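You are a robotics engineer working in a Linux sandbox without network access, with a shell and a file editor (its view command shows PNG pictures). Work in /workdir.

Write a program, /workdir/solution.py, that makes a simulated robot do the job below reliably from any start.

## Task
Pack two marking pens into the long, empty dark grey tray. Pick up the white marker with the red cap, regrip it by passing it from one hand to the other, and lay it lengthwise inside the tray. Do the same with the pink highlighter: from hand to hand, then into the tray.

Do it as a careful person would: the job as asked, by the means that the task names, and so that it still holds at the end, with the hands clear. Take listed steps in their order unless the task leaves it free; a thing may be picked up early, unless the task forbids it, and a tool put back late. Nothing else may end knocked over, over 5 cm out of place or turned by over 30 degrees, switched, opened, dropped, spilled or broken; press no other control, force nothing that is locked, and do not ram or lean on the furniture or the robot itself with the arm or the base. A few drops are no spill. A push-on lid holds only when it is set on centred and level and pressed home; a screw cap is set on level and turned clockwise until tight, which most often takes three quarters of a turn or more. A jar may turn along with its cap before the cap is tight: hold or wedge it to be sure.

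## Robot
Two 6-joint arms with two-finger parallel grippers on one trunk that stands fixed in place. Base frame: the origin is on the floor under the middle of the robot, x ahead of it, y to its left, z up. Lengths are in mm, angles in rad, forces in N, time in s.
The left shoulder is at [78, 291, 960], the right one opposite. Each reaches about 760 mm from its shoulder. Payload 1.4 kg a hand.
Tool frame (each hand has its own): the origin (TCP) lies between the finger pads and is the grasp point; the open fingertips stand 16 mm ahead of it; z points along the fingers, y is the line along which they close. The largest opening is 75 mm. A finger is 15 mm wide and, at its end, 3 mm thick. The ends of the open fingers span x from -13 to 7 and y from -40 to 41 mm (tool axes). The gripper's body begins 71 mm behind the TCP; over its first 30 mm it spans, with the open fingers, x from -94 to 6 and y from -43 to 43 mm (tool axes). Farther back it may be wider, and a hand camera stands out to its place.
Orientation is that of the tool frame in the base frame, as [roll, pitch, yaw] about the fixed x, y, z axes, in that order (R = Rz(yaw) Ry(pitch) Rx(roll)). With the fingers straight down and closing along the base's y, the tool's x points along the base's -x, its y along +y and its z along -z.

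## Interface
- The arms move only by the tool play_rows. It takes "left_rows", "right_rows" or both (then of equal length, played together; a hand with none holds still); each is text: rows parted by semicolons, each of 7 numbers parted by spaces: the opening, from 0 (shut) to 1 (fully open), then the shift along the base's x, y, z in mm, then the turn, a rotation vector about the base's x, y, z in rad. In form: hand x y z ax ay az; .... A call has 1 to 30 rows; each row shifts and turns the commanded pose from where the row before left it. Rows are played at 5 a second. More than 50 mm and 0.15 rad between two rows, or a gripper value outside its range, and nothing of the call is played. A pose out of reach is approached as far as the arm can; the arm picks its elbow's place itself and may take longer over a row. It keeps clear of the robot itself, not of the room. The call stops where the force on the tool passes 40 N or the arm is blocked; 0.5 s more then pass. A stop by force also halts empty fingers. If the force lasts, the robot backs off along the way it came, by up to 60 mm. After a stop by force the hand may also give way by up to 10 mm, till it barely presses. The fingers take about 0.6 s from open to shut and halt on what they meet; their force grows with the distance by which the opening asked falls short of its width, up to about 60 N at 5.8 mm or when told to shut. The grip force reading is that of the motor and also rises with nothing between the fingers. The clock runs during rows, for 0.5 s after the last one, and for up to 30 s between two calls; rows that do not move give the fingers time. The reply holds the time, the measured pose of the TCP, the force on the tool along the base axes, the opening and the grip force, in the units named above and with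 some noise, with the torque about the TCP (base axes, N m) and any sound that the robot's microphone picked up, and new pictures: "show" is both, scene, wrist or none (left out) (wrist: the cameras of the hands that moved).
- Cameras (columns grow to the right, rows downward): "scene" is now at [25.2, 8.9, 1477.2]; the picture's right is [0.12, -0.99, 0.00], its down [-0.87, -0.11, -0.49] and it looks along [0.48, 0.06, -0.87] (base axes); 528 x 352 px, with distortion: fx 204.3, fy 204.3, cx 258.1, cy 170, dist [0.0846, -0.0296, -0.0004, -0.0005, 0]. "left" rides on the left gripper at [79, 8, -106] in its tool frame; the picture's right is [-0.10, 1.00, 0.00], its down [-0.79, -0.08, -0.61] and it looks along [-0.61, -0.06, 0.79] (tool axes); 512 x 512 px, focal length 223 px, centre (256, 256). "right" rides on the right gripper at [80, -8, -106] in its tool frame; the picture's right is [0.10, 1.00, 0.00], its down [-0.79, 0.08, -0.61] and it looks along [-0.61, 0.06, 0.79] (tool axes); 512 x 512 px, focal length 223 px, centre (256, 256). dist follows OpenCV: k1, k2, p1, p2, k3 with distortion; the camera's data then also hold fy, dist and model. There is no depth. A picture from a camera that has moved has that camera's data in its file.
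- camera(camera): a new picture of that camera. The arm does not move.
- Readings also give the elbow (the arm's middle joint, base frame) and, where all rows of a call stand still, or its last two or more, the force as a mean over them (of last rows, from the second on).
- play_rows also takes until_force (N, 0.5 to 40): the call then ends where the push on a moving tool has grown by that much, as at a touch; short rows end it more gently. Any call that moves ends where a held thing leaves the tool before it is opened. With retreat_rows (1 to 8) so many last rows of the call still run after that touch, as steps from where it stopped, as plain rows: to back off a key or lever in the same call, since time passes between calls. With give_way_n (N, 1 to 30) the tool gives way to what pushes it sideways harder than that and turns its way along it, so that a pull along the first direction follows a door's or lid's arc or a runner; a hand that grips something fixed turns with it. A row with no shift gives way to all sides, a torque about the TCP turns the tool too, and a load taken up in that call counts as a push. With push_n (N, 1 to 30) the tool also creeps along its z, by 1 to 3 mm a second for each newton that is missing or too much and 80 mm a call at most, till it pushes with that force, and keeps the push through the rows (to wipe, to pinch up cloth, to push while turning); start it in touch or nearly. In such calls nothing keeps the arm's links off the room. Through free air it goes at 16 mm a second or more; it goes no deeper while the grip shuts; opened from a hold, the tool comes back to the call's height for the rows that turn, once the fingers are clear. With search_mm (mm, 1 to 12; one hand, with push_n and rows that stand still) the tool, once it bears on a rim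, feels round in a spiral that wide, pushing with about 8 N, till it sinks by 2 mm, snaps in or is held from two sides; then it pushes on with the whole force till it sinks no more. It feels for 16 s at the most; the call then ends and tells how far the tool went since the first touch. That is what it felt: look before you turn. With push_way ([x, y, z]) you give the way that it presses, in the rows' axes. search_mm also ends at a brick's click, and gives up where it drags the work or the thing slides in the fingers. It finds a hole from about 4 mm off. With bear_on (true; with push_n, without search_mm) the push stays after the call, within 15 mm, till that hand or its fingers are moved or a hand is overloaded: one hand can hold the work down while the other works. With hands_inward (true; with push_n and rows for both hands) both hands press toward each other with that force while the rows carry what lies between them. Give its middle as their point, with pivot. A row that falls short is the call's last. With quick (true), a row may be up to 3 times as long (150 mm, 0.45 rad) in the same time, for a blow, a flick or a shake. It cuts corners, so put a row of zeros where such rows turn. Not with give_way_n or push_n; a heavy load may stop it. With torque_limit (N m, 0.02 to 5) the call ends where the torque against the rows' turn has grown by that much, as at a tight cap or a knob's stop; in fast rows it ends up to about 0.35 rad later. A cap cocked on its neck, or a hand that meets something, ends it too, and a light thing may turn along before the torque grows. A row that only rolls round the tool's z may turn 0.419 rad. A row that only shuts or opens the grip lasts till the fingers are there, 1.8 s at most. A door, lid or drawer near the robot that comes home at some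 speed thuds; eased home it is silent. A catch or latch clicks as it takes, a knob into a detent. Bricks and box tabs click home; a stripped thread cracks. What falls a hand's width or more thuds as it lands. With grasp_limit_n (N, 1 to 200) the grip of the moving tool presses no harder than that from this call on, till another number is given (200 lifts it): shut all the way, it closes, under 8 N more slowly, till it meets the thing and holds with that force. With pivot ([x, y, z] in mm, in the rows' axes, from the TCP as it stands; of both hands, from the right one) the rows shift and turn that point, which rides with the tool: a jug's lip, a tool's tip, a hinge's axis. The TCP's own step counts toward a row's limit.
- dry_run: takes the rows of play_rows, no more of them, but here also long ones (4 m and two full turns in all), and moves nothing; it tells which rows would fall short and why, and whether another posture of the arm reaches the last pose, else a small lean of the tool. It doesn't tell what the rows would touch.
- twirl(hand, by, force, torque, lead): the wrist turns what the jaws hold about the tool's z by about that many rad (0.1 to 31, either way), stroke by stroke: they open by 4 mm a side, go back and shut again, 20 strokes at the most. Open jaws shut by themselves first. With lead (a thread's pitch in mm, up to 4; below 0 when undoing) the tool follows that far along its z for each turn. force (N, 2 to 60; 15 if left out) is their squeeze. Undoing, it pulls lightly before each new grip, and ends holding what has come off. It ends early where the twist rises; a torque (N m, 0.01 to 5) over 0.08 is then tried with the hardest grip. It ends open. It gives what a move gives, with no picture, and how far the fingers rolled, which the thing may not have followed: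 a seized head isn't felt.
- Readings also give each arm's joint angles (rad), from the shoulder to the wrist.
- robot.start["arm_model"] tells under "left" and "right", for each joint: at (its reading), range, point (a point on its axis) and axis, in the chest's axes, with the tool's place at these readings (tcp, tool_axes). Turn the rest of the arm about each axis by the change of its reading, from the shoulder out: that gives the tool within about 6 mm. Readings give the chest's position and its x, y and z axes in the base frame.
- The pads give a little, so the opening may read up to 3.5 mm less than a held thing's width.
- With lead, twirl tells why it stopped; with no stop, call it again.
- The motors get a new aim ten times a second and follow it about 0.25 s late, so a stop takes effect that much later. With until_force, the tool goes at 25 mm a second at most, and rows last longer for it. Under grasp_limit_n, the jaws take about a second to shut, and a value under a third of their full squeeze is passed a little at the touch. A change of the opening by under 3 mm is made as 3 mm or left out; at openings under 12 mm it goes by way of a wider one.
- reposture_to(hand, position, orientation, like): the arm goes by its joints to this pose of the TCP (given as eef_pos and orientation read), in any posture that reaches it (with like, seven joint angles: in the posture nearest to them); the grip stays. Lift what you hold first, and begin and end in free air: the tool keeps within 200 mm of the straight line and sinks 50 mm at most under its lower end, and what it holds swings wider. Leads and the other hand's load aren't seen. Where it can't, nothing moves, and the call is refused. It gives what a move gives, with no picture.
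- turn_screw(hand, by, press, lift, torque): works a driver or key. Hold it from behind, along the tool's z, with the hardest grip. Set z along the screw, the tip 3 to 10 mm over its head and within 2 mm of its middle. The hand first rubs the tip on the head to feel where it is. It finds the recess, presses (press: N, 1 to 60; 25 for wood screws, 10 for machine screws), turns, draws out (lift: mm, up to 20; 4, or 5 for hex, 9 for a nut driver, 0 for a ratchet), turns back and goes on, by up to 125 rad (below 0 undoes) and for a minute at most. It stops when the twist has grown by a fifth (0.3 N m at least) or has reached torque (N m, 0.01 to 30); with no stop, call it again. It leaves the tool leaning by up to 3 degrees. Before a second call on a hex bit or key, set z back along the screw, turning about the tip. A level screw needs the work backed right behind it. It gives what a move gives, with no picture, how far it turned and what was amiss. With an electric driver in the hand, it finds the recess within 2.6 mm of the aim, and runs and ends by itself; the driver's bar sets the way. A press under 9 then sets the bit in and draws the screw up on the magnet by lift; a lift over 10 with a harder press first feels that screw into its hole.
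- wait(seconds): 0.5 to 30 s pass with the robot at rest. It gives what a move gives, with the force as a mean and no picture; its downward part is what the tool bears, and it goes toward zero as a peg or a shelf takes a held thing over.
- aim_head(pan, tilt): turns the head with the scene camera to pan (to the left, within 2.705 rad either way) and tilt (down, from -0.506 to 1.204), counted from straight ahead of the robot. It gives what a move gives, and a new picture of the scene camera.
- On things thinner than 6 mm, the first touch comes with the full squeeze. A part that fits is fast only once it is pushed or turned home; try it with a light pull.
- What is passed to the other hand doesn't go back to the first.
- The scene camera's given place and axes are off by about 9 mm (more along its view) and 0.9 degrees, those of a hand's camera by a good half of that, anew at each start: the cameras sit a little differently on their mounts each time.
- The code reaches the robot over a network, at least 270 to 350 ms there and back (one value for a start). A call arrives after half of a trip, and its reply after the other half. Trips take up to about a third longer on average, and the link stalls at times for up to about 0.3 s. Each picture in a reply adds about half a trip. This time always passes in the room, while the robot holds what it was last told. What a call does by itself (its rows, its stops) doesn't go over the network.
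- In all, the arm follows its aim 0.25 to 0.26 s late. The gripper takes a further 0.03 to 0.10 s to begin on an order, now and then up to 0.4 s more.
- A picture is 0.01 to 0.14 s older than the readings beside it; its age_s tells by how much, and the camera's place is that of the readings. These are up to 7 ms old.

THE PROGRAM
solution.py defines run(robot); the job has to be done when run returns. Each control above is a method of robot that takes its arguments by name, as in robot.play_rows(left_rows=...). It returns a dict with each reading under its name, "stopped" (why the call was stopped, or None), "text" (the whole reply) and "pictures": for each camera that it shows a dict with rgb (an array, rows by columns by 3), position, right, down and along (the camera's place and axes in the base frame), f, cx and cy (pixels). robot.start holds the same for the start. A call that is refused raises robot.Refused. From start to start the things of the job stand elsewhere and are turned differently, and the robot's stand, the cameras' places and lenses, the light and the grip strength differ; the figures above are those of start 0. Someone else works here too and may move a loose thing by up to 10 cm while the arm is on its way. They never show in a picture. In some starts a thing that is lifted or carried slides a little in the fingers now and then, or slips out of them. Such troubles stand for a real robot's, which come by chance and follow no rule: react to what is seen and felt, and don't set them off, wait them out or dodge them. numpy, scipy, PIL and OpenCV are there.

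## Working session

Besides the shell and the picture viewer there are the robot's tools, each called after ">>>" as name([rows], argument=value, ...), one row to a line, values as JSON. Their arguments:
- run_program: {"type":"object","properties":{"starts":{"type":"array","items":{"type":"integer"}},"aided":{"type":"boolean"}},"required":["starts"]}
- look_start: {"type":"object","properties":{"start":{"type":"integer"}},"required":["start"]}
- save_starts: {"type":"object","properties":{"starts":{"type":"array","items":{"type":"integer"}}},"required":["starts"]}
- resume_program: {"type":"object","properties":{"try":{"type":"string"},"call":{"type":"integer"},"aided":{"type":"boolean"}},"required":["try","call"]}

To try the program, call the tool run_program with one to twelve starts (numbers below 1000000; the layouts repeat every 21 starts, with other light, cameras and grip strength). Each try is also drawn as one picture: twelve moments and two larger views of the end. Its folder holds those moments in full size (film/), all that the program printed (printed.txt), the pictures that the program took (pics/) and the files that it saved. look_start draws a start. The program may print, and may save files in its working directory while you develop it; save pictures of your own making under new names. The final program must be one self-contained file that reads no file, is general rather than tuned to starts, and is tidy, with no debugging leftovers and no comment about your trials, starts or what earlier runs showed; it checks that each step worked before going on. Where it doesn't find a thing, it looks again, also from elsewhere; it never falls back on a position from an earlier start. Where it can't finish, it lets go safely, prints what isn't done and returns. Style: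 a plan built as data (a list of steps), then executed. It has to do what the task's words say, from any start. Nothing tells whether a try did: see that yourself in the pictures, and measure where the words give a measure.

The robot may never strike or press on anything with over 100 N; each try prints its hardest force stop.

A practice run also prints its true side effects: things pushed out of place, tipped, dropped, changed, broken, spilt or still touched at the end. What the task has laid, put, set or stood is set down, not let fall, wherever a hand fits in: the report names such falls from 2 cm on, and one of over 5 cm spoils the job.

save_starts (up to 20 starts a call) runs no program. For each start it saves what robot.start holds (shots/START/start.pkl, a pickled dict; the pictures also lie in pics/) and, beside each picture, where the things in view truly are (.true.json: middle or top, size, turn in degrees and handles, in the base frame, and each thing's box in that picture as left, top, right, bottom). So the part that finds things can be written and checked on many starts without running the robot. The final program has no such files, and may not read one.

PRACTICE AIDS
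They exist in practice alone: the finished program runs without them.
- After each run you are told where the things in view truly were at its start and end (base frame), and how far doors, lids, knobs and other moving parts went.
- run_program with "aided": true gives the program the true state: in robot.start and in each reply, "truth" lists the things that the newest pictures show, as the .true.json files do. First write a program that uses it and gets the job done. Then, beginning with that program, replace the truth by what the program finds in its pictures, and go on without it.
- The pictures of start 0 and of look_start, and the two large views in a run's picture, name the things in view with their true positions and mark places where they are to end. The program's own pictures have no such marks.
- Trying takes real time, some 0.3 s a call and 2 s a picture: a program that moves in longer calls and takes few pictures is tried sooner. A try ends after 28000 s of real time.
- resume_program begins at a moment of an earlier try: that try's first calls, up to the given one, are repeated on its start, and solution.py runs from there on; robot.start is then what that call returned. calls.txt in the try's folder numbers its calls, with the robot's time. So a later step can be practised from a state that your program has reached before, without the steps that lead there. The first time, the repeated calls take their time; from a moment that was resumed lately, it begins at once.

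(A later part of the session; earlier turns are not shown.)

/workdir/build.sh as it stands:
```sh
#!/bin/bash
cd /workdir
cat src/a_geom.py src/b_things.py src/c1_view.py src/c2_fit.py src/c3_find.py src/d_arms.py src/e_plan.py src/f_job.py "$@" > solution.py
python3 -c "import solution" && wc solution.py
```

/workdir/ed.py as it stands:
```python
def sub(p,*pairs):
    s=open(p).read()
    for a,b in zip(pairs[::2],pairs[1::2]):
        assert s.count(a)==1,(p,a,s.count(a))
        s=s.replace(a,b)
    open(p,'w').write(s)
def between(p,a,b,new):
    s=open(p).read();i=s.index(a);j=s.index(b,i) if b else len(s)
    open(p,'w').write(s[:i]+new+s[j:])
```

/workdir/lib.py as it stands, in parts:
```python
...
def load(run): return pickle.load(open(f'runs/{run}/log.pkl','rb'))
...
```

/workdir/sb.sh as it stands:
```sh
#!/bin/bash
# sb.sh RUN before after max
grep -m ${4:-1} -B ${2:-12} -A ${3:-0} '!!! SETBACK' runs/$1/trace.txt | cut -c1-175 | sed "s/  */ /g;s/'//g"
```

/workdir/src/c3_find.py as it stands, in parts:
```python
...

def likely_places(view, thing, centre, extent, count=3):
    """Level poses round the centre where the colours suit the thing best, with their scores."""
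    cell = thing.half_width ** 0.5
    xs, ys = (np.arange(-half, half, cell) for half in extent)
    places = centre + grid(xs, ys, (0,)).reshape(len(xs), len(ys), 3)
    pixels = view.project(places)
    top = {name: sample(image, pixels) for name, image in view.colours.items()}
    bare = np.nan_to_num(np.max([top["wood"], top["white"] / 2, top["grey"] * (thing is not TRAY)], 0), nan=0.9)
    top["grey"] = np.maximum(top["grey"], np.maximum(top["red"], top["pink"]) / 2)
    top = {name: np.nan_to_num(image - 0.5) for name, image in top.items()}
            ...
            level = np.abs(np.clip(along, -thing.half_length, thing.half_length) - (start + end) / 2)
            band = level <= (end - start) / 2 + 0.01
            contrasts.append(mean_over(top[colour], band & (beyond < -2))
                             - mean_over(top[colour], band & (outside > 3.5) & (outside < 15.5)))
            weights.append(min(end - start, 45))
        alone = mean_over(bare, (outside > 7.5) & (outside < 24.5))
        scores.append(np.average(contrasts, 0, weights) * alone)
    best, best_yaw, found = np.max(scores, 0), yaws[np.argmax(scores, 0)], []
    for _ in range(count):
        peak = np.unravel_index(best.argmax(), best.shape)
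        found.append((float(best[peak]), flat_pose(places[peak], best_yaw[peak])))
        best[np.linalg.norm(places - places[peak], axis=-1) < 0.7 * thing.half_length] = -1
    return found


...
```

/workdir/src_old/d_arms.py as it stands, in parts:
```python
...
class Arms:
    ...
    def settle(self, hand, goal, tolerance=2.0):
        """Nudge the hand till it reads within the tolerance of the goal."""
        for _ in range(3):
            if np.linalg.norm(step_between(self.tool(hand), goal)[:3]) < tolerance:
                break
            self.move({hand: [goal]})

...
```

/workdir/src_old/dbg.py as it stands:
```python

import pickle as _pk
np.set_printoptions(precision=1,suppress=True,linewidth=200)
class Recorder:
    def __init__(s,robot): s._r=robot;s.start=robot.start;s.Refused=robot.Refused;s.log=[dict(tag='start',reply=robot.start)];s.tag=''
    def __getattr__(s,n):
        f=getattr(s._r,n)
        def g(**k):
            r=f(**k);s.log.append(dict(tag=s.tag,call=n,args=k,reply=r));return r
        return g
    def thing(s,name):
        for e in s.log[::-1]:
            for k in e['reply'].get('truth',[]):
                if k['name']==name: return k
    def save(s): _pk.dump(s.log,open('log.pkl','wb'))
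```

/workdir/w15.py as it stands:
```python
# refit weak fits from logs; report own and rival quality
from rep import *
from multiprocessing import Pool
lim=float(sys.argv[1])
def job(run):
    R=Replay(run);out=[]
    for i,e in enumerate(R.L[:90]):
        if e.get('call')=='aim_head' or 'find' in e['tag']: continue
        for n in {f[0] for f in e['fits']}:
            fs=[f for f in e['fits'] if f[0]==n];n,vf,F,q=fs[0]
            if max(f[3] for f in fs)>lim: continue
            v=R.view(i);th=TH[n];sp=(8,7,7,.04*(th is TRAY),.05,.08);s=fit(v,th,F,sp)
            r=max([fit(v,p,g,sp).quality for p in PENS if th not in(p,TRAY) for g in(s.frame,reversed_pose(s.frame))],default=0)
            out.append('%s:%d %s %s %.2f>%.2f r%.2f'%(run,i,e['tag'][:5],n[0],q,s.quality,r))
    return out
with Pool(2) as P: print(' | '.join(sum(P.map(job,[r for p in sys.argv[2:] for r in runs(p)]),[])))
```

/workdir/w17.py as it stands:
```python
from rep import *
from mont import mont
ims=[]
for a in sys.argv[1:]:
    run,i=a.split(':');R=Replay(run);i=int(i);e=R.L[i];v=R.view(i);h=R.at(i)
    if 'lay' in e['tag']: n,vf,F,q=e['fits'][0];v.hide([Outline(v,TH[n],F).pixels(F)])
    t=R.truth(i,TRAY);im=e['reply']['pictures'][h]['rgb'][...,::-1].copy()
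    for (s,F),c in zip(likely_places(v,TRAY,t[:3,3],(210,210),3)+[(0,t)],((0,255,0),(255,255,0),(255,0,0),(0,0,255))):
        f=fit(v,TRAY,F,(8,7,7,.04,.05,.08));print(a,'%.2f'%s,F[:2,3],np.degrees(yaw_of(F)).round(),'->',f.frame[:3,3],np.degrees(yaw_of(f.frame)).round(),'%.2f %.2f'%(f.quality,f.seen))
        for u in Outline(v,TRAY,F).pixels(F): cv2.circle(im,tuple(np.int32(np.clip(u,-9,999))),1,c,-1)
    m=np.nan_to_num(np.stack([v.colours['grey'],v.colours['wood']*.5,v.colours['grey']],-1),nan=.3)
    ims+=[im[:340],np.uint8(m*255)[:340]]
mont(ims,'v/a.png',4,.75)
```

```bash
cd /workdir && ls runs | sed 's/_.*//' | uniq -c; cat > w21.py <<'EOF'
import pickle,glob,sys
for f in sorted(glob.glob('/workdir/runs/*/log.pkl')):
    run=f.split('/')[-2]
    if run[:3]=='013': continue
    try: L=pickle.load(open(f,'rb'))
    except Exception as e: print(run,e);continue
    ev=[]
    for h in('left','right'):
        prev=75;t0=None
        for i,e in enumerate(L):
            r=e.get('reply') if isinstance(e,dict) else None
            if not r or h+'_finger_gap' not in r: continue
            g=r[h+'_finger_gap']
            if prev>22 and 10<g<22: ev.append((i,'%s%.1f'%(h[0],g)));t0=r['time']
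            if 10<prev<22 and g<5: ev.append((i,'DROP(%.0fs z%d)'%(r['time']-t0,r[h+'_eef_pos'][2])))
            prev=g
    print(run,*[x for i,x in sorted(ev)])
EOF
python3 w21.py
```

```text
      1 002
      1 003
      2 005
     12 006
      4 007
     12 008
      1 009
     12 010
     12 011
     12 012
     10 013
     12 014
003_start1
005_start0 r15.5 l17.2 l14.5 r15.8
005_start2 r15.7 l16.8 l14.8 r15.7
006_start1 r18.6 l15.4 l14.8 r14.8 DROP(2s z847)
006_start10 r19.0 l15.7 l14.6 r15.7
006_start12 r19.2 DROP(2s z834)
006_start15 r15.5 l17.2 l15.9 r14.8
006_start17 r18.7 l15.6 l14.8 r15.9
006_start3 r15.8 l17.2 l14.6 r16.0
006_start4 r19.2 l15.9 l15.6 r15.0
006_start5 r15.7 l16.8 l14.7 r15.7
006_start6 r15.6 l16.5 l14.6 r15.7
006_start7 r15.5 l17.0 l15.4 r14.9
006_start8 r15.6 l16.1 l15.8 r14.6
006_start9 r15.6 l16.8 l15.9
007_start0 r15.5 l16.5 l14.9 r15.8
007_start1 r19.1 l15.7 l14.8
007_start3 r15.6 l16.8 l14.6 r15.6
007_start7 r18.9 l15.7 l14.6 r15.8
008_start0 r15.5 l16.8 l14.5 r15.8
008_start1 r18.8 l15.7 l14.5 r15.7
008_start12 r19.2
008_start15 r15.6 l17.7 l15.7 r14.6
008_start17 r19.0 l15.6 l14.3 r15.1
008_start2 r15.7 l16.7 l14.8 r16.0
008_start4 r19.2 l15.6 l15.9 r14.7
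008_start5 r18.2 l15.7 l14.3 r15.7
008_start6 r19.0 l15.5 l14.7 r15.7
008_start7 r18.9 l15.7 l14.6 l14.6 r15.7
008_start8 r15.6 l16.5 l15.8 r14.6
008_start9 r18.6 l15.9 l15.6 r14.7
010_start0 r15.5 l16.8 l14.5 r15.8
010_start10 r18.8 l15.7 l14.6 r15.7
010_start11 r19.0 l15.6 l14.6 r15.6
010_start12 r19.2 l15.7 l15.9 r14.6
010_start13 r18.8 l15.8 l14.8 r15.8
010_start14 r15.4 l16.6 l15.8 r14.8
010_start16 r18.9 r15.9 l17.0 l15.7 l15.7 l15.7 r14.8
010_start18 r18.2 l15.7 l14.7 r15.7
010_start19 r19.0 l15.6 l15.6 r14.6
010_start20 r15.7 DROP(8s z828) r15.7 l16.7 l14.6 l14.9 DROP(3s z835) l14.6 r15.7
010_start21 r15.5 l16.7 l14.3 r15.8
010_start9 r18.6 l15.9 l15.6 r12.0 r15.6
011_start20 r15.7 l16.7 l15.7 r14.6
011_start40 r15.7 l16.6 l15.7 r14.7
011_start41 r15.5 l17.0 l14.4 r15.9
011_start42 r15.6 r15.2 l17.2 l14.4 r16.0
011_start43 r18.7 l15.7 l14.8 r15.8
011_start44 r15.5 l16.6 l14.8 r15.9
011_start45 r15.6 l16.8 l14.4 r15.6
011_start46 r17.0 l15.7 l15.8 r14.7 l15.7 r14.6
011_start47 r17.9 l15.5 l14.6 r15.7
011_start48 r15.6 l16.7 l14.6 r15.6
011_start49 r16.7 l15.8 l15.5 r14.6
011_start9 r18.9 l15.6 l14.4 r15.6
012_start49 r18.3 l15.8 l14.6 r15.8
012_start50 r15.4 l16.6 l15.8 r14.5
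012_start51 r18.8 l15.7 l14.6 r15.7
012_start52 r19.1 l15.6 l14.8 r15.6
012_start53 r19.1 l15.7 l14.5 r15.7
012_start54 r18.7 l15.9 l15.6 r14.8
012_start55 r19.0 l15.6 l15.6 r14.4
012_start56 r15.6 l16.8 l16.0 r14.8
012_start57 r15.7 l17.3 l15.7 r14.7
012_start58 r19.0 l15.8 l15.5 r14.8
012_start59 r19.2 DROP(2s z828) r15.6 l16.6 l15.6 r14.6
012_start60 r18.6 DROP(3s z828) r16.5 l15.7 l15.7 r14.8
014_start100 r19.0 l15.7 l15.7 r14.6
014_start101 r19.2 l15.7 l14.4 r15.4
014_start102 r18.5 l15.8 l15.8 r14.7
014_start103 r15.6 l17.3 l15.7 r14.6
014_start104 r15.8 l18.0 l14.8 r15.8
014_start105 r15.4 l16.6 l14.5 r15.8
014_start106 r18.7 DROP(2s z829) r15.6 l17.4 l14.6 r15.8
014_start107 r19.1 l15.9 l14.5 r15.6
014_start108 r15.5 l17.1 l14.6 r15.8
014_start109 r19.1 DROP(2s z824) r15.8 l16.8 l15.8 r14.9
014_start110 r18.5 l15.6 l14.6 r15.6
014_start111 r15.4 r17.3 l15.6 l14.6 r15.6
```

```bash
cd /workdir && for r in 012_start59 012_start60; do grep -A12 "^16 " runs/$r/trace.txt | cut -c1-200; done; head -22 runs/014_start109/calls.txt | cut -c1-100; cat > /tmp/probe.py <<'EOF'

def run(robot):
    r=robot.start
    def say(r):
        print(r['time'],r['right_eef_pos'],r['right_finger_gap'],r['right_grip_force'],r.get('stopped'),[(t['centre'],t.get('yaw'),t.get('tilt')) for t in r.get('truth',[]) if t['name']=='marker pen'])
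    say(r)
    for k in range(9):
        r=robot.play_rows(right_rows='0 0 0 5 0 0 0;0 0 0 5 0 0 0',show='wrist');say(r)
EOF
./build.sh /tmp/probe.py
```

```text
16 44.6 grasp r [ 455.1 -163.5  766.5] [ 61.  -0. -10.] F [-1.9, -0.9, 6.2] gap 36.0  
       ['mark 440 -194 759 y60.0 t0', 'craf 503 -5 759 y-99.0 t0', 'high 585 193 758 y-84.0 t0']
       fit white [ 439.8 -190.6  757. ] yaw 61 tilt 5 d [-0.9 -1.5 -0.7] q 0.91 seen 1.00 | off -32 pitch -5 depth 8.6 y 0.3
17 46.4 grasp/_shut r [ 453.7 -162.6  766.5] [ 61.   0. -10.] F [-2.8, -1.0, 6.3] gap 19.2  
18 48.9 lift/_rise r [ 452.  -164.   828.1] [ 61.   0. -10.] F [0.6, -0.2, -1.1] gap 0.0 stopped in row 7 (right hand): the held thing left the tool; the commanded pose is now the measured one 
!!! SETBACK stopped in row 7 (right hand): the held thing left the tool; the commanded pose is now the measured one
19 50.4 recover/_back_off r [ 451.9 -163.9  828.1] [ 61.   0. -10.] F [-0.4, -0.6, -0.2] gap 36.0  
20 52.8 recover/_back_off r [ 445.1 -175.2  897.3] [61.  1. -9.] F [-0.1, 1.1, -2.6] gap 36.0  
21 57.5 find/_search_views/_park r [ 280.7 -448.9  949.3] [0. 0. 0.] F [-1.7, 1.8, -1.7] gap 75.0  
       22 {'pan': 0.0, 'tilt': 0.95} ['mark 437 -191 759 y60.0 t0', 'craf 503 -5 759 y-99.0 t0', 'high 585 193 758 y-84.0 t0']
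       places white marker 0.83 [ 442.  -183.8  758.8] yaw 60 tilt 0; 0.38 [ 495.4 -115.6  758.8] yaw -135 tilt 0; 0.37 [ 459.8 -587.3  758.8] yaw 0 tilt 0; (139.0, 700)
23 66.1 grasp/_close_in r [ 448.1 -178.5  865.8] [ 60.  -0. -15.] F [-4.3, -0.8, -0.1] gap 75.0  
24 67.1 grasp/_close_in r [ 448.1 -178.5  865.8] [ 60.  -0. -15.] F [-3.8, -1.6, -0.5] gap 75.0  
16 44.3 grasp r [ 561.  -291.6  771. ] [-103.   10.    6.] F [-2.8, -0.4, 5.7] gap 36.0  
       ['mark 564 -260 759 y-99.0 t0', 'craf 511 -51 759 y85.0 t0', 'high 479 226 758 y-11.0 t0']
       fit white [ 568.7 -261.2  762.4] yaw -102 tilt -2 d [-0.3  0.8 -0.5] q 0.94 seen 1.00 | off -28 pitch 4 depth 5.4 y -0.8
17 46.2 grasp/_shut r [ 561.9 -291.7  770.2] [-103.   11.    7.] F [-3.4, 0.4, 4.8] gap 18.6  
18 48.8 lift/_rise r [ 562.1 -292.4  828.6] [-103.   10.    6.] F [-1.0, 0.7, -0.2] gap 0.0 stopped in row 7 (right hand): the held thing left the tool; the commanded pose is now the measured one 
!!! SETBACK stopped in row 7 (right hand): the held thing left the tool; the commanded pose is now the measured one
19 50.3 recover/_back_off r [ 562.1 -292.1  828.6] [-103.   10.    6.] F [0.0, 0.2, -0.2] gap 36.0  
20 52.8 recover/_back_off r [ 548.5 -297.4  896. ] [-103.   10.    6.] F [1.7, 1.0, -1.8] gap 36.0  
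21 59.0 find/_search_views/_park r [ 282.7 -450.7  950.7] [-0. -0. -0.] F [3.3, -1.1, 0.6] gap 75.1  
       22 {'pan': 0.0, 'tilt': 0.95} ['mark 574 -270 760 y-101.0 t54', 'craf 511 -51 759 y85.0 t0', 'high 479 226 758 y-11.0 t0']
       places white marker 0.77 [ 563.6 -263.9  758.8] yaw -98 tilt 0; 0.38 [ 542.8 -350.   758.8] yaw 75 tilt 0; 0.35 [ 442.  -599.1  758.8] yaw 0 tilt 0; (131.0, 700)
23 68.9 grasp/_close_in r [ 542.2 -274.6  861.3] [ 83. -10. -25.] F [-5.6, 0.4, -1.0] gap 75.1  
24 69.9 grasp/_close_in r [ 542.3 -274.5  861.3] [ 83. -10. -25.] F [-5.7, -0.1, -0.2] gap 75.1  
1 4.9 s play_rows
2 9.5 s play_rows
3 10.6 s play_rows
4 13.6 s play_rows
5 16.3 s play_rows
6 17.3 s play_rows
7 20.3 s play_rows
8 21.8 s aim_head
9 23.3 s aim_head
10 26.4 s aim_head
11 33.4 s play_rows
12 34.4 s play_rows
13 38.4 s play_rows
14 39.4 s play_rows
15 44.0 s play_rows
16 45.1 s play_rows
17 46.9 s play_rows
18 49.3 s play_rows
19 50.7 s play_rows
20 53.1 s play_rows
21 57.4 s play_rows
22 58.7 s aim_head
 1128  5964 52694 solution.py
```

>>> resume_program(try="014_start109", call=17, aided=true)

```text
start 109: the program ran to its end; ended at 59 s after 9 calls; force stops 0; side effects: marker is still touched; picture: runs/015_start109/film.png
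truly, at the start (base frame, mm): marker pen middle [444.0, -241.0, 759.0], turned -6.0 degrees; craft stick tray middle [501.0, 36.0, 759.0], turned -88.0 degrees; highlighter middle [464.0, 226.0, 758.0], turned 11.0 degrees
truly, at the end (base frame, mm): marker pen middle [435.0, -238.0, 824.0], turned -4.0 degrees; craft stick tray middle [501.0, 36.0, 759.0], turned -88.0 degrees; highlighter middle [464.0, 226.0, 758.0], turned 11.0 degrees; AA battery middle [710.0, -180.0, 761.0], turned 0.0 degrees; AA battery middle [710.0, -160.0, 761.0], turned 0.0 degrees; AA battery middle [710.0, -140.0, 761.0], turned 0.0 degrees; battery tray middle [710.0, -130.0, 760.0], turned -90.0 degrees; AA battery middle [710.0, -120.0, 761.0], turned 0.0 degrees; sponge middle [725.0, -345.0, 766.0]; rechargeable AA battery middle [710.0, -100.0, 761.0], turned 0.0 degrees; pliers middle [757.0, -253.0, 758.0], turned 9.0 degrees; rechargeable AA battery middle [710.0, -80.0, 761.0], turned 0.0 degrees; test button middle [716.0, 15.0, 771.0], slid to -0.0 (shut 0.0, open 2.0); dead battery tub middle [810.0, -130.0, 770.0], turned -90.0 degrees; battery tester middle [725.0, 15.0, 767.0], turned -90.0 degrees; kitchen scale tare button middle [674.0, -562.0, 769.0], slid to -0.0 (shut 0.0, open 2.0)
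truly, parts that move: kitchen scale tare button slides from 0 (shut) to 2 (open) mm: -0 at the start, -0 to -0 on the way, -0 at the end; top drawer unit drawer slides from 0 (shut) to 455 (open) mm: 0 at the start, 0 to 0 on the way, 0 at the end; test button slides from 0 (shut) to 2 (open) mm: -0 at the start, -0 to -0 on the way, -0 at the end
46.9 [473.6, -239.9, 766.4] 19.1 54.9 None [([444.0, -235.0, 759.0], -4.0, 2)]
48.1 [473.6, -240.0, 767.1] 19.1 55.6 None [([444.0, -235.0, 759.0], -4.0, 2)]
49.5 [466.0, -241.4, 768.5] 20.1 0.4 None [([436.0, -237.0, 759.0], -4.0, 1)]
50.8 [464.2, -241.7, 774.1] 19.1 54.7 None [([434.0, -238.0, 765.0], -4.0, 0)]
52.2 [464.4, -242.1, 783.6] 19.1 54.4 None [([434.0, -238.0, 775.0], -4.0, 0)]
53.5 [464.4, -241.7, 793.7] 19.1 55.0 None [([434.0, -238.0, 785.0], -4.0, 0)]
54.9 [464.4, -242.2, 803.4] 19.1 54.5 None [([434.0, -238.0, 795.0], -4.0, 0)]
56.3 [465.0, -242.2, 813.3] 19.1 55.2 None [([434.0, -238.0, 805.0], -4.0, 0)]
57.6 [464.8, -242.2, 822.9] 19.1 55.4 None [([434.0, -238.0, 814.0], -4.0, 0)]
59.0 [464.9, -242.4, 833.0] 19.1 55.7 None [([435.0, -238.0, 824.0], -4.0, 0)]
```

```bash
cd /workdir && ./build.sh src/dbg.py
```

```text
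 1173  6112 55416 solution.py
```

>>> run_program(starts=[112,113,114,115,116,117,118,119,120,129,150,171])

```text
start 112: the program ran to its end; ended at 240 s after 87 calls; force stops 0; side effects: none; picture: runs/016_start112/film.png
truly, at the start (base frame, mm): marker pen middle [527.0, -291.0, 759.0], turned -79.0 degrees; craft stick tray middle [491.0, -31.0, 759.0], turned -87.0 degrees; highlighter middle [615.0, 116.0, 758.0], turned -100.0 degrees
truly, at the end (base frame, mm): marker pen middle [467.0, -29.0, 762.0], turned -89.0 degrees; craft stick tray middle [494.0, -33.0, 759.0], turned -87.0 degrees; highlighter middle [512.0, -39.0, 762.0], turned -87.0 degrees
truly, parts that move: test button slides from 0 (shut) to 2 (open) mm: -0 at the start, -0 to -0 on the way, -0 at the end; top drawer unit drawer slides from 0 (shut) to 455 (open) mm: 0 at the start, 0 to 0 on the way, 0 at the end
Setback: stopped in row 8 (left hand): the held thing left the tool; the commanded pose is now the measured one
Both pens were passed from hand to hand and lie lengthwise in the tray.

start 113: the program ran to its end; ended at 205 s after 75 calls; force stops 0; side effects: none; picture: runs/016_start113/film.png
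truly, at the start (base frame, mm): marker pen middle [519.0, -321.0, 759.0], turned -60.0 degrees; craft stick tray middle [478.0, -4.0, 759.0], turned -115.0 degrees; highlighter middle [477.0, 162.0, 758.0], turned 11.0 degrees; battery tester middle [675.0, -35.0, 767.0], turned -90.0 degrees; target box middle [733.0, 180.0, 851.0], turned -90.0 degrees
truly, at the end (base frame, mm): marker pen middle [442.0, 11.0, 763.0], turned 65.0 degrees; craft stick tray middle [474.0, -1.0, 759.0], turned -116.0 degrees; highlighter middle [487.0, -9.0, 762.0], turned 67.0 degrees; adapter cord middle [605.0, 534.0, 752.0]; sponge middle [675.0, -395.0, 766.0]; 9 volt adapter middle [672.0, 345.0, 776.0], turned -90.0 degrees
truly, parts that move: test button slides from 0 (shut) to 2 (open) mm: -0 at the start, -0 to -0 on the way, -0 at the end; kitchen scale tare button slides from 0 (shut) to 2 (open) mm: -0 at the start, -0 to -0 on the way, -0 at the end; top drawer unit drawer slides from 0 (shut) to 455 (open) mm: 0 at the start, 0 to 0 on the way, 0 at the end
Both pens were passed from hand to hand and lie lengthwise in the tray.

start 114: the program ran to its end; ended at 280 s after 105 calls; force stops 0; side effects: none; picture: runs/016_start114/film.png
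truly, at the start (base frame, mm): marker pen middle [525.0, -185.0, 759.0], turned -64.0 degrees; craft stick tray middle [545.0, 28.0, 759.0], turned 159.0 degrees; highlighter middle [587.0, 219.0, 758.0], turned -178.0 degrees; test button middle [716.0, 15.0, 771.0], slid to -0.0 (shut 0.0, open 2.0); battery tester middle [725.0, 15.0, 767.0], turned -90.0 degrees
truly, at the end (base frame, mm): marker pen middle [549.0, 9.0, 762.0], turned -22.0 degrees; craft stick tray middle [560.0, 30.0, 759.0], turned 159.0 degrees; highlighter middle [578.0, 47.0, 762.0], turned 158.0 degrees; adapter cord middle [655.0, 584.0, 752.0]
truly, parts that move: test button slides from 0 (shut) to 2 (open) mm: -0 at the start, -0 to -0 on the way, -0 at the end; kitchen scale tare button slides from 0 (shut) to 2 (open) mm: -0 at the start, -0 to -0 on the way, -0 at the end; top drawer unit drawer slides from 0 (shut) to 455 (open) mm: 0 at the start, 0 to 0 on the way, 0 at the end
Setback: stopped in row 6 (right hand): the held thing left the tool; the commanded pose is now the measured one
Setback: the pink highlighter has slid in the fingers
Both pens were passed from hand to hand and lie lengthwise in the tray.

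start 115: the program ran to its end; ended at 323 s after 121 calls; force stops 0; side effects: none; picture: runs/016_start115/film.png
truly, at the start (base frame, mm): marker pen middle [428.0, -199.0, 759.0], turned -108.0 degrees; craft stick tray middle [527.0, -11.0, 759.0], turned 69.0 degrees; highlighter middle [511.0, 326.0, 758.0], turned 141.0 degrees; test button middle [716.0, 15.0, 771.0], slid to -0.0 (shut 0.0, open 2.0)
truly, at the end (base frame, mm): marker pen middle [506.0, -2.0, 763.0], turned -112.0 degrees; craft stick tray middle [523.0, -7.0, 759.0], turned 70.0 degrees; highlighter middle [548.0, -16.0, 762.0], turned -110.0 degrees; adapter cord middle [655.0, 584.0, 752.0]
truly, parts that move: test button slides from 0 (shut) to 2 (open) mm: -0 at the start, -0 to -0 on the way, -0 at the end; kitchen scale tare button slides from 0 (shut) to 2 (open) mm: -0 at the start, -0 to -0 on the way, -0 at the end; top drawer unit drawer slides from 0 (shut) to 455 (open) mm: 0 at the start, 0 to 0 on the way, 0 at the end
Setback: stopped in row 1 (right hand): the held thing left the tool; the commanded pose is now the measured one
Setback: stopped in row 7 (right hand): the held thing left the tool; the commanded pose is now the measured one
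Setback: stopped in row 13 (left hand): the held thing left the tool; the commanded pose is now the measured one
Both pens were passed from hand to hand and lie lengthwise in the tray.

start 116: the program ran to its end; ended at 205 s after 75 calls; force stops 0; side effects: none; picture: runs/016_start116/film.png
truly, at the start (base frame, mm): marker pen middle [505.0, -106.0, 759.0], turned 147.0 degrees; craft stick tray middle [541.0, 52.0, 759.0], turned 76.0 degrees; highlighter middle [545.0, 310.0, 758.0], turned -5.0 degrees; kitchen scale tare button middle [624.0, -562.0, 769.0], slid to -0.0 (shut 0.0, open 2.0)
truly, at the end (base frame, mm): marker pen middle [530.0, 67.0, 764.0], turned -104.0 degrees; craft stick tray middle [543.0, 59.0, 759.0], turned 77.0 degrees; highlighter middle [574.0, 50.0, 762.0], turned 76.0 degrees; adapter cord middle [605.0, 584.0, 752.0]; kitchen scale tare button middle [624.0, -562.0, 769.0], slid to -0.0 (shut 0.0, open 2.0); 9 volt adapter middle [672.0, 395.0, 776.0], turned -90.0 degrees; sponge middle [675.0, -345.0, 766.0]
truly, parts that move: kitchen scale tare button slides from 0 (shut) to 2 (open) mm: -0 at the start, -0 to -0 on the way, -0 at the end; test button slides from 0 (shut) to 2 (open) mm: -0 at the start, -0 to -0 on the way, -0 at the end; tester needle turns from 0 (shut) to 84 (open) degrees: 0 at the start, 0 to 0 on the way, 0 at the end
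Both pens were passed from hand to hand and lie lengthwise in the tray.

start 117: the program ran to its end; ended at 206 s after 78 calls; force stops 0; side effects: none; picture: runs/016_start117/film.png
truly, at the start (base frame, mm): marker pen middle [452.0, -258.0, 759.0], turned -43.0 degrees; craft stick tray middle [540.0, -57.0, 759.0], turned 84.0 degrees; highlighter middle [566.0, 155.0, 758.0], turned -169.0 degrees; rechargeable AA battery middle [710.0, -180.0, 761.0], turned 0.0 degrees; rechargeable AA battery middle [710.0, -200.0, 761.0], turned 0.0 degrees; AA battery middle [710.0, -220.0, 761.0], turned 0.0 degrees; AA battery middle [710.0, -240.0, 761.0], turned 0.0 degrees; battery tray middle [710.0, -230.0, 760.0], turned -90.0 degrees; AA battery middle [710.0, -260.0, 761.0], turned 0.0 degrees; AA battery middle [710.0, -280.0, 761.0], turned 0.0 degrees; test button middle [716.0, -85.0, 771.0], slid to -0.0 (shut 0.0, open 2.0); battery tester middle [725.0, -85.0, 767.0], turned -90.0 degrees
truly, at the end (base frame, mm): marker pen middle [521.0, -54.0, 762.0], turned -100.0 degrees; craft stick tray middle [539.0, -55.0, 759.0], turned 85.0 degrees; highlighter middle [564.0, -60.0, 762.0], turned -96.0 degrees; adapter cord middle [655.0, 484.0, 752.0]
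truly, parts that move: test button slides from 0 (shut) to 2 (open) mm: -0 at the start, -0 to -0 on the way, -0 at the end; kitchen scale tare button slides from 0 (shut) to 2 (open) mm: -0 at the start, -0 to -0 on the way, -0 at the end; top drawer unit drawer slides from 0 (shut) to 455 (open) mm: 0 at the start, 0 to 0 on the way, 0 at the end; tester needle turns from 0 (shut) to 84 (open) degrees: 0 at the start, 0 to 0 on the way, 0 at the end
Both pens were passed from hand to hand and lie lengthwise in the tray.

start 118: the program ran to its end; ended at 224 s after 81 calls; force stops 0; side effects: none; picture: runs/016_start118/film.png
truly, at the start (base frame, mm): marker pen middle [485.0, -226.0, 759.0], turned 41.0 degrees; craft stick tray middle [466.0, -54.0, 759.0], turned 92.0 degrees; highlighter middle [466.0, 133.0, 758.0], turned 160.0 degrees; AA battery middle [660.0, -220.0, 761.0], turned 0.0 degrees; AA battery middle [660.0, -240.0, 761.0], turned 0.0 degrees; rechargeable AA battery middle [660.0, -200.0, 761.0], turned 0.0 degrees; AA battery middle [660.0, -260.0, 761.0], turned 0.0 degrees; rechargeable AA battery middle [660.0, -180.0, 761.0], turned 0.0 degrees; battery tray middle [660.0, -230.0, 760.0], turned -90.0 degrees; AA battery middle [660.0, -280.0, 761.0], turned 0.0 degrees; test button middle [666.0, -85.0, 771.0], slid to -0.0 (shut 0.0, open 2.0); battery tester middle [675.0, -85.0, 767.0], turned -90.0 degrees
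truly, at the end (base frame, mm): marker pen middle [443.0, -59.0, 762.0], turned -88.0 degrees; craft stick tray middle [467.0, -55.0, 759.0], turned 92.0 degrees; highlighter middle [480.0, -53.0, 762.0], turned 89.0 degrees; adapter cord middle [605.0, 484.0, 752.0]; sponge middle [675.0, -445.0, 766.0]
truly, parts that move: test button slides from 0 (shut) to 2 (open) mm: -0 at the start, -0 to -0 on the way, -0 at the end; kitchen scale tare button slides from 0 (shut) to 2 (open) mm: -0 at the start, -0 to -0 on the way, -0 at the end; top drawer unit drawer slides from 0 (shut) to 455 (open) mm: 0 at the start, 0 to 0 on the way, 0 at the end; tester needle turns from 0 (shut) to 84 (open) degrees: 0 at the start, 0 to 0 on the way, 0 at the end
Both pens were passed from hand to hand and lie lengthwise in the tray.

start 119: the program ran to its end; ended at 196 s after 74 calls; force stops 0; side effects: none; picture: runs/016_start119/film.png
truly, at the start (base frame, mm): marker pen middle [614.0, -196.0, 759.0], turned -71.0 degrees; craft stick tray middle [508.0, 1.0, 759.0], turned 79.0 degrees; highlighter middle [432.0, 261.0, 758.0], turned -15.0 degrees
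truly, at the end (base frame, mm): marker pen middle [481.0, 11.0, 762.0], turned 78.0 degrees; craft stick tray middle [508.0, 3.0, 759.0], turned 78.0 degrees; highlighter middle [527.0, -3.0, 762.0], turned 79.0 degrees; adapter cord middle [655.0, 534.0, 752.0]
truly, parts that move: test button slides from 0 (shut) to 2 (open) mm: -0 at the start, -0 to -0 on the way, -0 at the end
Both pens were passed from hand to hand and lie lengthwise in the tray.

start 120: the program ran to its end; ended at 192 s after 75 calls; force stops 0; side effects: none; picture: runs/016_start120/film.png
truly, at the start (base frame, mm): marker pen middle [565.0, -249.0, 759.0], turned -113.0 degrees; craft stick tray middle [581.0, -50.0, 759.0], turned 172.0 degrees; highlighter middle [495.0, 76.0, 758.0], turned -42.0 degrees
truly, at the end (base frame, mm): marker pen middle [587.0, -78.0, 763.0], turned 173.0 degrees; craft stick tray middle [587.0, -49.0, 759.0], turned 172.0 degrees; highlighter middle [588.0, -35.0, 762.0], turned -9.0 degrees
truly, parts that move: test button slides from 0 (shut) to 2 (open) mm: -0 at the start, -0 to -0 on the way, -0 at the end; top drawer unit drawer slides from 0 (shut) to 455 (open) mm: 0 at the start, 0 to 0 on the way, 0 at the end
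Both pens were passed from hand to hand and lie lengthwise in the tray.

start 129: the program ran to its end; ended at 214 s after 82 calls; force stops 0; side effects: none; picture: runs/016_start129/film.png
truly, at the start (base frame, mm): marker pen middle [450.0, -366.0, 759.0], turned 97.0 degrees; craft stick tray middle [450.0, -142.0, 759.0], turned 16.0 degrees; highlighter middle [541.0, 163.0, 758.0], turned -72.0 degrees; AA battery middle [660.0, -240.0, 761.0], turned 0.0 degrees; AA battery middle [660.0, -260.0, 761.0], turned 0.0 degrees; AA battery middle [660.0, -220.0, 761.0], turned 0.0 degrees; AA battery middle [660.0, -280.0, 761.0], turned 0.0 degrees; rechargeable AA battery middle [660.0, -200.0, 761.0], turned 0.0 degrees; battery tray middle [660.0, -230.0, 760.0], turned -90.0 degrees; rechargeable AA battery middle [660.0, -180.0, 761.0], turned 0.0 degrees; test button middle [666.0, -85.0, 771.0], slid to -0.0 (shut 0.0, open 2.0)
truly, at the end (base frame, mm): marker pen middle [444.0, -114.0, 764.0], turned -164.0 degrees; craft stick tray middle [450.0, -136.0, 759.0], turned 16.0 degrees; highlighter middle [459.0, -155.0, 762.0], turned 15.0 degrees; adapter cord middle [605.0, 484.0, 752.0]; sponge middle [675.0, -445.0, 766.0]
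truly, parts that move: test button slides from 0 (shut) to 2 (open) mm: -0 at the start, -0 to -0 on the way, -0 at the end; kitchen scale tare button slides from 0 (shut) to 2 (open) mm: -0 at the start, -0 to -0 on the way, -0 at the end; top drawer unit drawer slides from 0 (shut) to 455 (open) mm: 0 at the start, 0 to 0 on the way, 0 at the end
Both pens were passed from hand to hand and lie lengthwise in the tray.

start 150: the program ran to its end; ended at 209 s after 79 calls; force stops 0; side effects: none; picture: runs/016_start150/film.png
truly, at the start (base frame, mm): marker pen middle [450.0, -366.0, 759.0], turned 97.0 degrees; craft stick tray middle [450.0, -142.0, 759.0], turned 16.0 degrees; highlighter middle [541.0, 163.0, 758.0], turned -72.0 degrees
truly, at the end (base frame, mm): marker pen middle [448.0, -133.0, 763.0], turned -164.0 degrees; craft stick tray middle [454.0, -146.0, 759.0], turned 15.0 degrees; highlighter middle [459.0, -161.0, 762.0], turned 16.0 degrees; adapter cord middle [605.0, 484.0, 752.0]; sponge middle [675.0, -445.0, 766.0]
truly, parts that move: kitchen scale tare button slides from 0 (shut) to 2 (open) mm: -0 at the start, -0 to -0 on the way, -0 at the end; test button slides from 0 (shut) to 2 (open) mm: -0 at the start, -0 to -0 on the way, -0 at the end; top drawer unit drawer slides from 0 (shut) to 455 (open) mm: 0 at the start, 0 to 0 on the way, 0 at the end; tester needle turns from 0 (shut) to 84 (open) degrees: 0 at the start, 0 to 0 on the way, 0 at the end
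Both pens were passed from hand to hand and lie lengthwise in the tray.

start 171: the program ran to its end; ended at 196 s after 75 calls; force stops 0; side effects: none; picture: runs/016_start171/film.png
truly, at the start (base frame, mm): marker pen middle [450.0, -366.0, 759.0], turned 97.0 degrees; craft stick tray middle [450.0, -142.0, 759.0], turned 16.0 degrees; highlighter middle [541.0, 163.0, 758.0], turned -72.0 degrees; AA battery middle [660.0, -280.0, 761.0], turned 0.0 degrees; AA battery middle [660.0, -260.0, 761.0], turned 0.0 degrees; AA battery middle [660.0, -240.0, 761.0], turned 0.0 degrees; AA battery middle [660.0, -220.0, 761.0], turned 0.0 degrees; battery tray middle [660.0, -230.0, 760.0], turned -90.0 degrees; sponge middle [675.0, -445.0, 766.0]; rechargeable AA battery middle [660.0, -200.0, 761.0], turned 0.0 degrees; rechargeable AA battery middle [660.0, -180.0, 761.0], turned 0.0 degrees; pliers middle [707.0, -353.0, 758.0], turned 9.0 degrees
truly, at the end (base frame, mm): marker pen middle [447.0, -136.0, 763.0], turned -163.0 degrees; craft stick tray middle [452.0, -143.0, 759.0], turned 15.0 degrees; highlighter middle [460.0, -159.0, 762.0], turned 15.0 degrees; adapter cord middle [605.0, 484.0, 752.0]; sponge middle [675.0, -445.0, 766.0]
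truly, parts that move: kitchen scale tare button slides from 0 (shut) to 2 (open) mm: -0 at the start, -0 to -0 on the way, -0 at the end; test button slides from 0 (shut) to 2 (open) mm: -0 at the start, -0 to -0 on the way, -0 at the end; top drawer unit drawer slides from 0 (shut) to 455 (open) mm: 0 at the start, 0 to 0 on the way, 0 at the end; tester needle turns from 0 (shut) to 84 (open) degrees: 0 at the start, 0 to 0 on the way, 0 at the end
Both pens were passed from hand to hand and lie lengthwise in the tray.
```

```bash
cd /workdir && ./sb.sh 016_start115 7 9 3 | cut -c1-175; python3 w15.py 0.5 016 | head
```

```text
16 43.3 grasp r [ 418.1 -233.4 765.6] [ 72. 0. -13.] F [-0.7, 0.2, 6.4] gap 36.2 
 
 fit white [ 428.4 -203.7 759.1] yaw -108 tilt 2 d [ 0. -0.2 -0.5] q 0.63 seen 1.00 | off 29 pitch -15 depth 10.1 y -0.4
17 45.1 grasp/_shut r [ 417. -233.2 765.6] [ 71. 0. -13.] F [-0.6, 0.9, 6.6] gap 18.9 
18 47.6 lift/_rise r [ 416. -233.5 832.2] [ 71. 0. -12.] F [3.1, 1.0, -2.0] gap 20.2 
19 48.3 lift r [ 416. -233.4 832.2] [ 71. 0. -12.] F [0.2, -0.5, -1.9] gap 0.0 stopped in row 1 (right hand): the held thing left the tool; the commanded pose is now the m
 
!!! SETBACK stopped in row 1 (right hand): the held thing left the tool; the commanded pose is now the measured one
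20 49.9 recover/_back_off r [ 415.8 -233.1 831.9] [ 71. 0. -12.] F [-0.9, 0.6, -0.9] gap 35.9 
21 52.4 recover/_back_off r [ 411.6 -248.6 900.8] [ 71. 1. -12.] F [0.5, 1.0, -1.5] gap 35.9 
22 57.4 find/_search_views/_park r [ 279.5 -448.5 948.7] [0. 0. 0.] F [-2.3, 2.3, -1.4] gap 75.1 
 23 {pan: 0.0, tilt: 0.95} 
 places white marker 0.83 [ 412.3 -222.4 758.8] yaw -105 tilt 0; 0.40 [ 394.5 -308.4 758.8] yaw 82 tilt 0; 0.32 [ 430.1 -177.9 758.8] yaw 68 tilt 0; (155.0, 700)
24 65.8 grasp/_close_in r [ 419.6 -198.7 864.3] [75. -0. -5.] F [-3.9, -0.4, -0.9] gap 75.1 
25 66.9 grasp/_close_in r [ 419.6 -198.7 864.3] [75. -0. -5.] F [-4.5, -1.2, 0.4] gap 75.1 
 
 find white [ 418.5 -229.9 762.3] yaw -107 tilt 3 d [ 6.2 -7.5 3.5] q 0.95 seen 1.00 | off -25 pitch -8 depth -88.0 y -7.8
--
 find white [ 459.6 -301.9 763.9] yaw -96 tilt 5 d [1.3 3.3 5.1] q 0.90 seen 1.00 | off -26 pitch -5 depth -25.1 y 0.1
33 88.2 grasp r [ 461.3 -272.1 765.8] [84. 0. -0.] F [-3.6, -0.8, 4.4] gap 36.2 
34 89.2 grasp r [ 461.3 -272.1 765.8] [84. 0. -0.] F [-3.7, -0.5, 5.7] gap 36.2 
 
 fit white [ 460.1 -304. 765.5] yaw -96 tilt 5 d [ 0.5 -2.1 1.6] q 0.83 seen 1.00 | off -31 pitch -5 depth 12.7 y -2.1
35 91.0 grasp/_shut r [ 460.3 -272.2 765.7] [84. 0. 0.] F [-2.5, -0.3, 5.2] gap 15.7 
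36 93.7 lift/_rise r [ 459.1 -272.9 831.1] [84. 1. 0.] F [0.2, 0.3, -0.7] gap 0.0 stopped in row 7 (right hand): the held thing left the tool; the commanded pose is now the
!!! SETBACK stopped in row 7 (right hand): the held thing left the tool; the commanded pose is now the measured one
37 95.1 recover/_back_off r [ 459.1 -272.8 831.1] [84. 1. 0.] F [0.0, -0.6, -0.4] gap 35.9 
38 97.6 recover/_back_off r [ 458.9 -274. 901.4] [84. 1. 0.] F [-0.5, 0.1, -2.1] gap 35.9 
39 103.0 find/_search_views/_park r [ 278.1 -448.9 951.1] [ 0. -0. 0.] F [3.2, -0.9, 0.2] gap 75.1 
 40 {pan: 0.0, tilt: 0.95} 
 places white marker 0.85 [ 450.9 -284.7 758.8] yaw -98 tilt 0; 0.40 [ 444.9 -373.7 758.8] yaw 90 tilt 0; 0.34 [ 453.8 -237.2 758.8] yaw 82 tilt 0; (155.0, 700)
41 111.6 grasp/_close_in r [ 449.7 -279.6 864.9] [ 82. 0. -15.] F [-4.7, 0.2, -0.7] gap 75.1 
42 112.7 grasp/_close_in r [ 449.8 -279.5 864.9] [ 82. 0. -15.] F [-3.5, 0.0, -1.3] gap 75.1 
 
 find white [ 455.5 -293.7 761.9] yaw -94 tilt 4 d [ 4.6 -9. 3.1] q 0.92 seen 1.00 | off -11 pitch -19 depth -88.2 y -7.5
--
 fit pink [511.8 328.2 759.4] yaw 140 tilt 4 d [ 2.1 0.1 -0.9] q 0.80 seen 1.00 | off -28 pitch -9 depth 7.6 y 0.8
79 209.0 grasp/_shut l [527.7 305.2 765.3] [-40. -2. -6.] F [3.2, -1.1, 5.1] gap 14.9 
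80 211.4 lift/_rise l [527.2 305.5 832.3] [-41. -2. -5.] F [2.6, -0.3, -1.4] gap 14.6 
81 212.5 lift l [527.3 305.5 832.4] [-41. -2. -5.] F [2.7, -0.5, -0.7] gap 14.6 
 
 fit pink [506.4 323.6 827.1] yaw 139 tilt 4 d [0.2 0.3 0.5] q 0.86 seen 0.70 | off -28 pitch -9 depth 8.3 y 0.1
82 217.3 take_over l [514.8 223.3 833.9] [-14. -42. -9.] F [-2.3, -0.8, -0.1] gap 0.0 stopped in row 13 (left hand): the held thing left the tool; the commanded pose is now t
!!! SETBACK stopped in row 13 (left hand): the held thing left the tool; the commanded pose is now the measured one
83 218.7 recover/_back_off l [514.8 223.2 833.8] [-14. -42. -9.] F [-1.8, 0.0, -0.8] gap 35.9 
84 221.0 recover/_back_off l [515.7 269.6 876.8] [-14. -42. -9.] F [6.9, 1.8, -0.2] gap 35.9 
85 225.4 find/_search_views/_park l [280.9 451.9 955.9] [-0. 0. -1.] F [4.3, 0.0, 1.2] gap 75.1 
 86 {pan: 0.0, tilt: 0.95} 
 places pink highlighter 0.93 [496.9 184.5 758.3] yaw 172 tilt 0; 0.55 [453.7 190.2 758.3] yaw -8 tilt 0; 0.48 [540.1 184.5 758.3] yaw 180 tilt 0; (155.0, 700)
87 233.5 grasp/_close_in l [501.9 184. 867.4] [ -7. -0. -15.] F [-5.5, 2.2, -0.5] gap 75.1 
88 234.6 grasp/_close_in l [501.9 184. 867.4] [ -7. -0. -15.] F [-5.2, 1.8, 0.5] gap 75.1 
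 
 find pink [492.3 193.9 759.1] yaw 175 tilt 5 d [-4.7 9.4 0.8] q 0.76 seen 1.00 | off -4 pitch -20 depth -93.7 y 8.9
016_start120:28 take_ w 0.37>0.43 r0.19 | 016_start129:28 take_ w 0.46>0.45 r0.20 | 016_start150:32 take_ w 0.48>0.48 r0.20 | 016_start171:28 take_ w 0.48>0.47 r0.15
```

View /workdir/runs/016_start115/film.png

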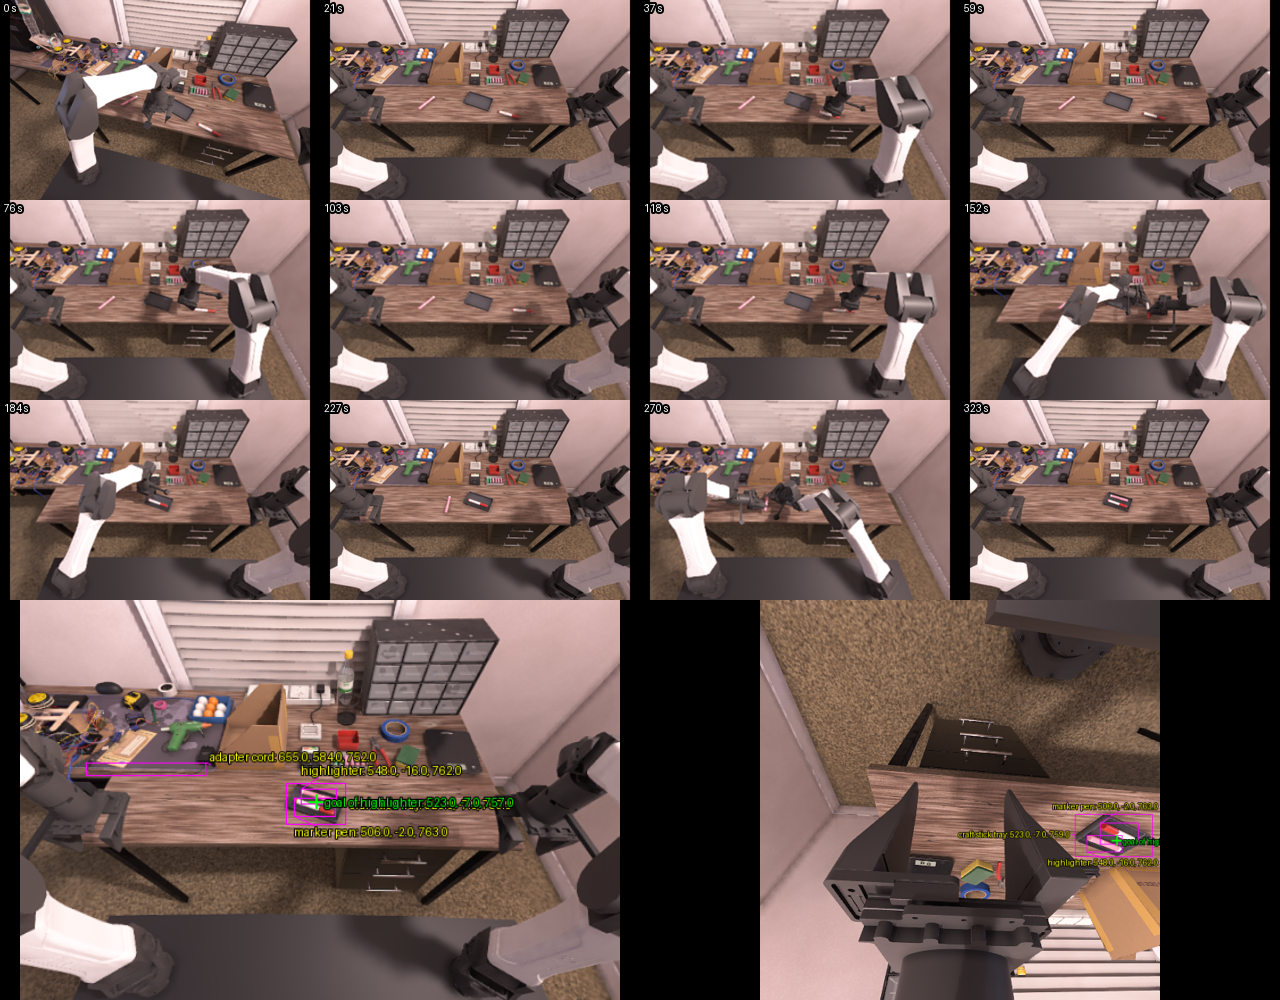

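```bash
cd /workdir && python3 - <<'EOF'
from ed import *
sub('src/c3_find.py','def likely_places(view, thing, centre, extent, count=3):','def likely_places(view, thing, centre, extent):',
'"""Level poses round the centre where','"""The three level poses round the centre where','for _ in range(count):','for _ in range(3):')
sub('w17.py','(210,210),3)','(210,210))')
EOF
./build.sh; python3 -m pyflakes solution.py; python3 -m pycodestyle --max-line-length=120 solution.py; awk 'length>120{print FILENAME": "FNR}' solution.py
python3 - <<'EOF'
import ast,re,collections
s=open('/workdir/solution.py').read();t=ast.parse(s)
names=collections.Counter(re.findall(r'[A-Za-z_]\w*',s))
for n in ast.walk(t):
    if isinstance(n,(ast.FunctionDef,ast.ClassDef)) and names[n.name]<2: print('unused def',n.name)
    if isinstance(n,ast.Name) and isinstance(n.ctx,ast.Store) and names[n.id]<2: print('unused',n.id)
    if isinstance(n,ast.FunctionDef):
        used={m.id for m in ast.walk(n) if isinstance(m,ast.Name) and isinstance(m.ctx,ast.Load)}
        for a in [a.arg for a in n.args.args]+[m.id for m in ast.walk(n) if isinstance(m,ast.Name) and isinstance(m.ctx,ast.Store)]:
            if a not in used and a not in('_','self'): print('unused local',n.name,a)
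EOF
grep -n "#" solution.py | grep -v "# -----" | cut -c1-160; ./build.sh src/dbg.py
```

```text
 1120  5934 52316 solution.py
unused def run
unused def __str__
107:    STRAIGHT_ELBOW = 0.55     # any straighter, and the joints' friction reads as a large force
230:# One finger as the hand camera sees it, y from its inner face: back edge, tip, outer edge.
233:# Outermost corners of the gripper's body, its camera and the wrist.
293:        # Where a sheen whitens a whole area, only what stands out brighter counts as white.
296:        # In strong light, pink burns out to white.
363:        # Edges across a thing tell its distance better than its sides, which a clip or blur may widen.
446:    # From close by, a small error in the camera's height makes the thing look larger.
530:        # A hand that ends far from its goal was commanded elsewhere than reckoned, as after a stop.
631:# By the end that a hand takes, the pitches (least, best, most) at which both hands fit on a pen.
633:# The pitches at which the hand's camera and body stay off the desk.
714:# Places of the left hand, mirrored for the right, from which its camera overlooks the desk.
719:# Gaps of the fingers: shut on nothing, shut on a pen's full width, just free of it, and well free of it.
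721:# The stages of an approach: stance, clearance, gap of the fingers, and the misalignment that may remain.
750:        self.places = {}     # thing: where it last lay
751:        self.misses = []     # (thing, place) where a closer look did not show it
752:        self.lost = set()    # things to be looked for anew
753:        self.tried = []      # (pen, hand, end) of each grasp so far
754:        self.taker = {}      # pen: the hand to which it has been passed
755:        self.packed = {}     # pen: its pose in the tray's frame
756:        self.hand = self.pen = self.grip = None     # which hand holds which pen, and how
758:    # The steps.
875:    # After a setback.
900:    # Looking.
975:    # Choosing.
1026:    # Moving.
 1173  6113 55413 solution.py
python3.13: No module named pyflakes
python3.13: No module named pycodestyle
```

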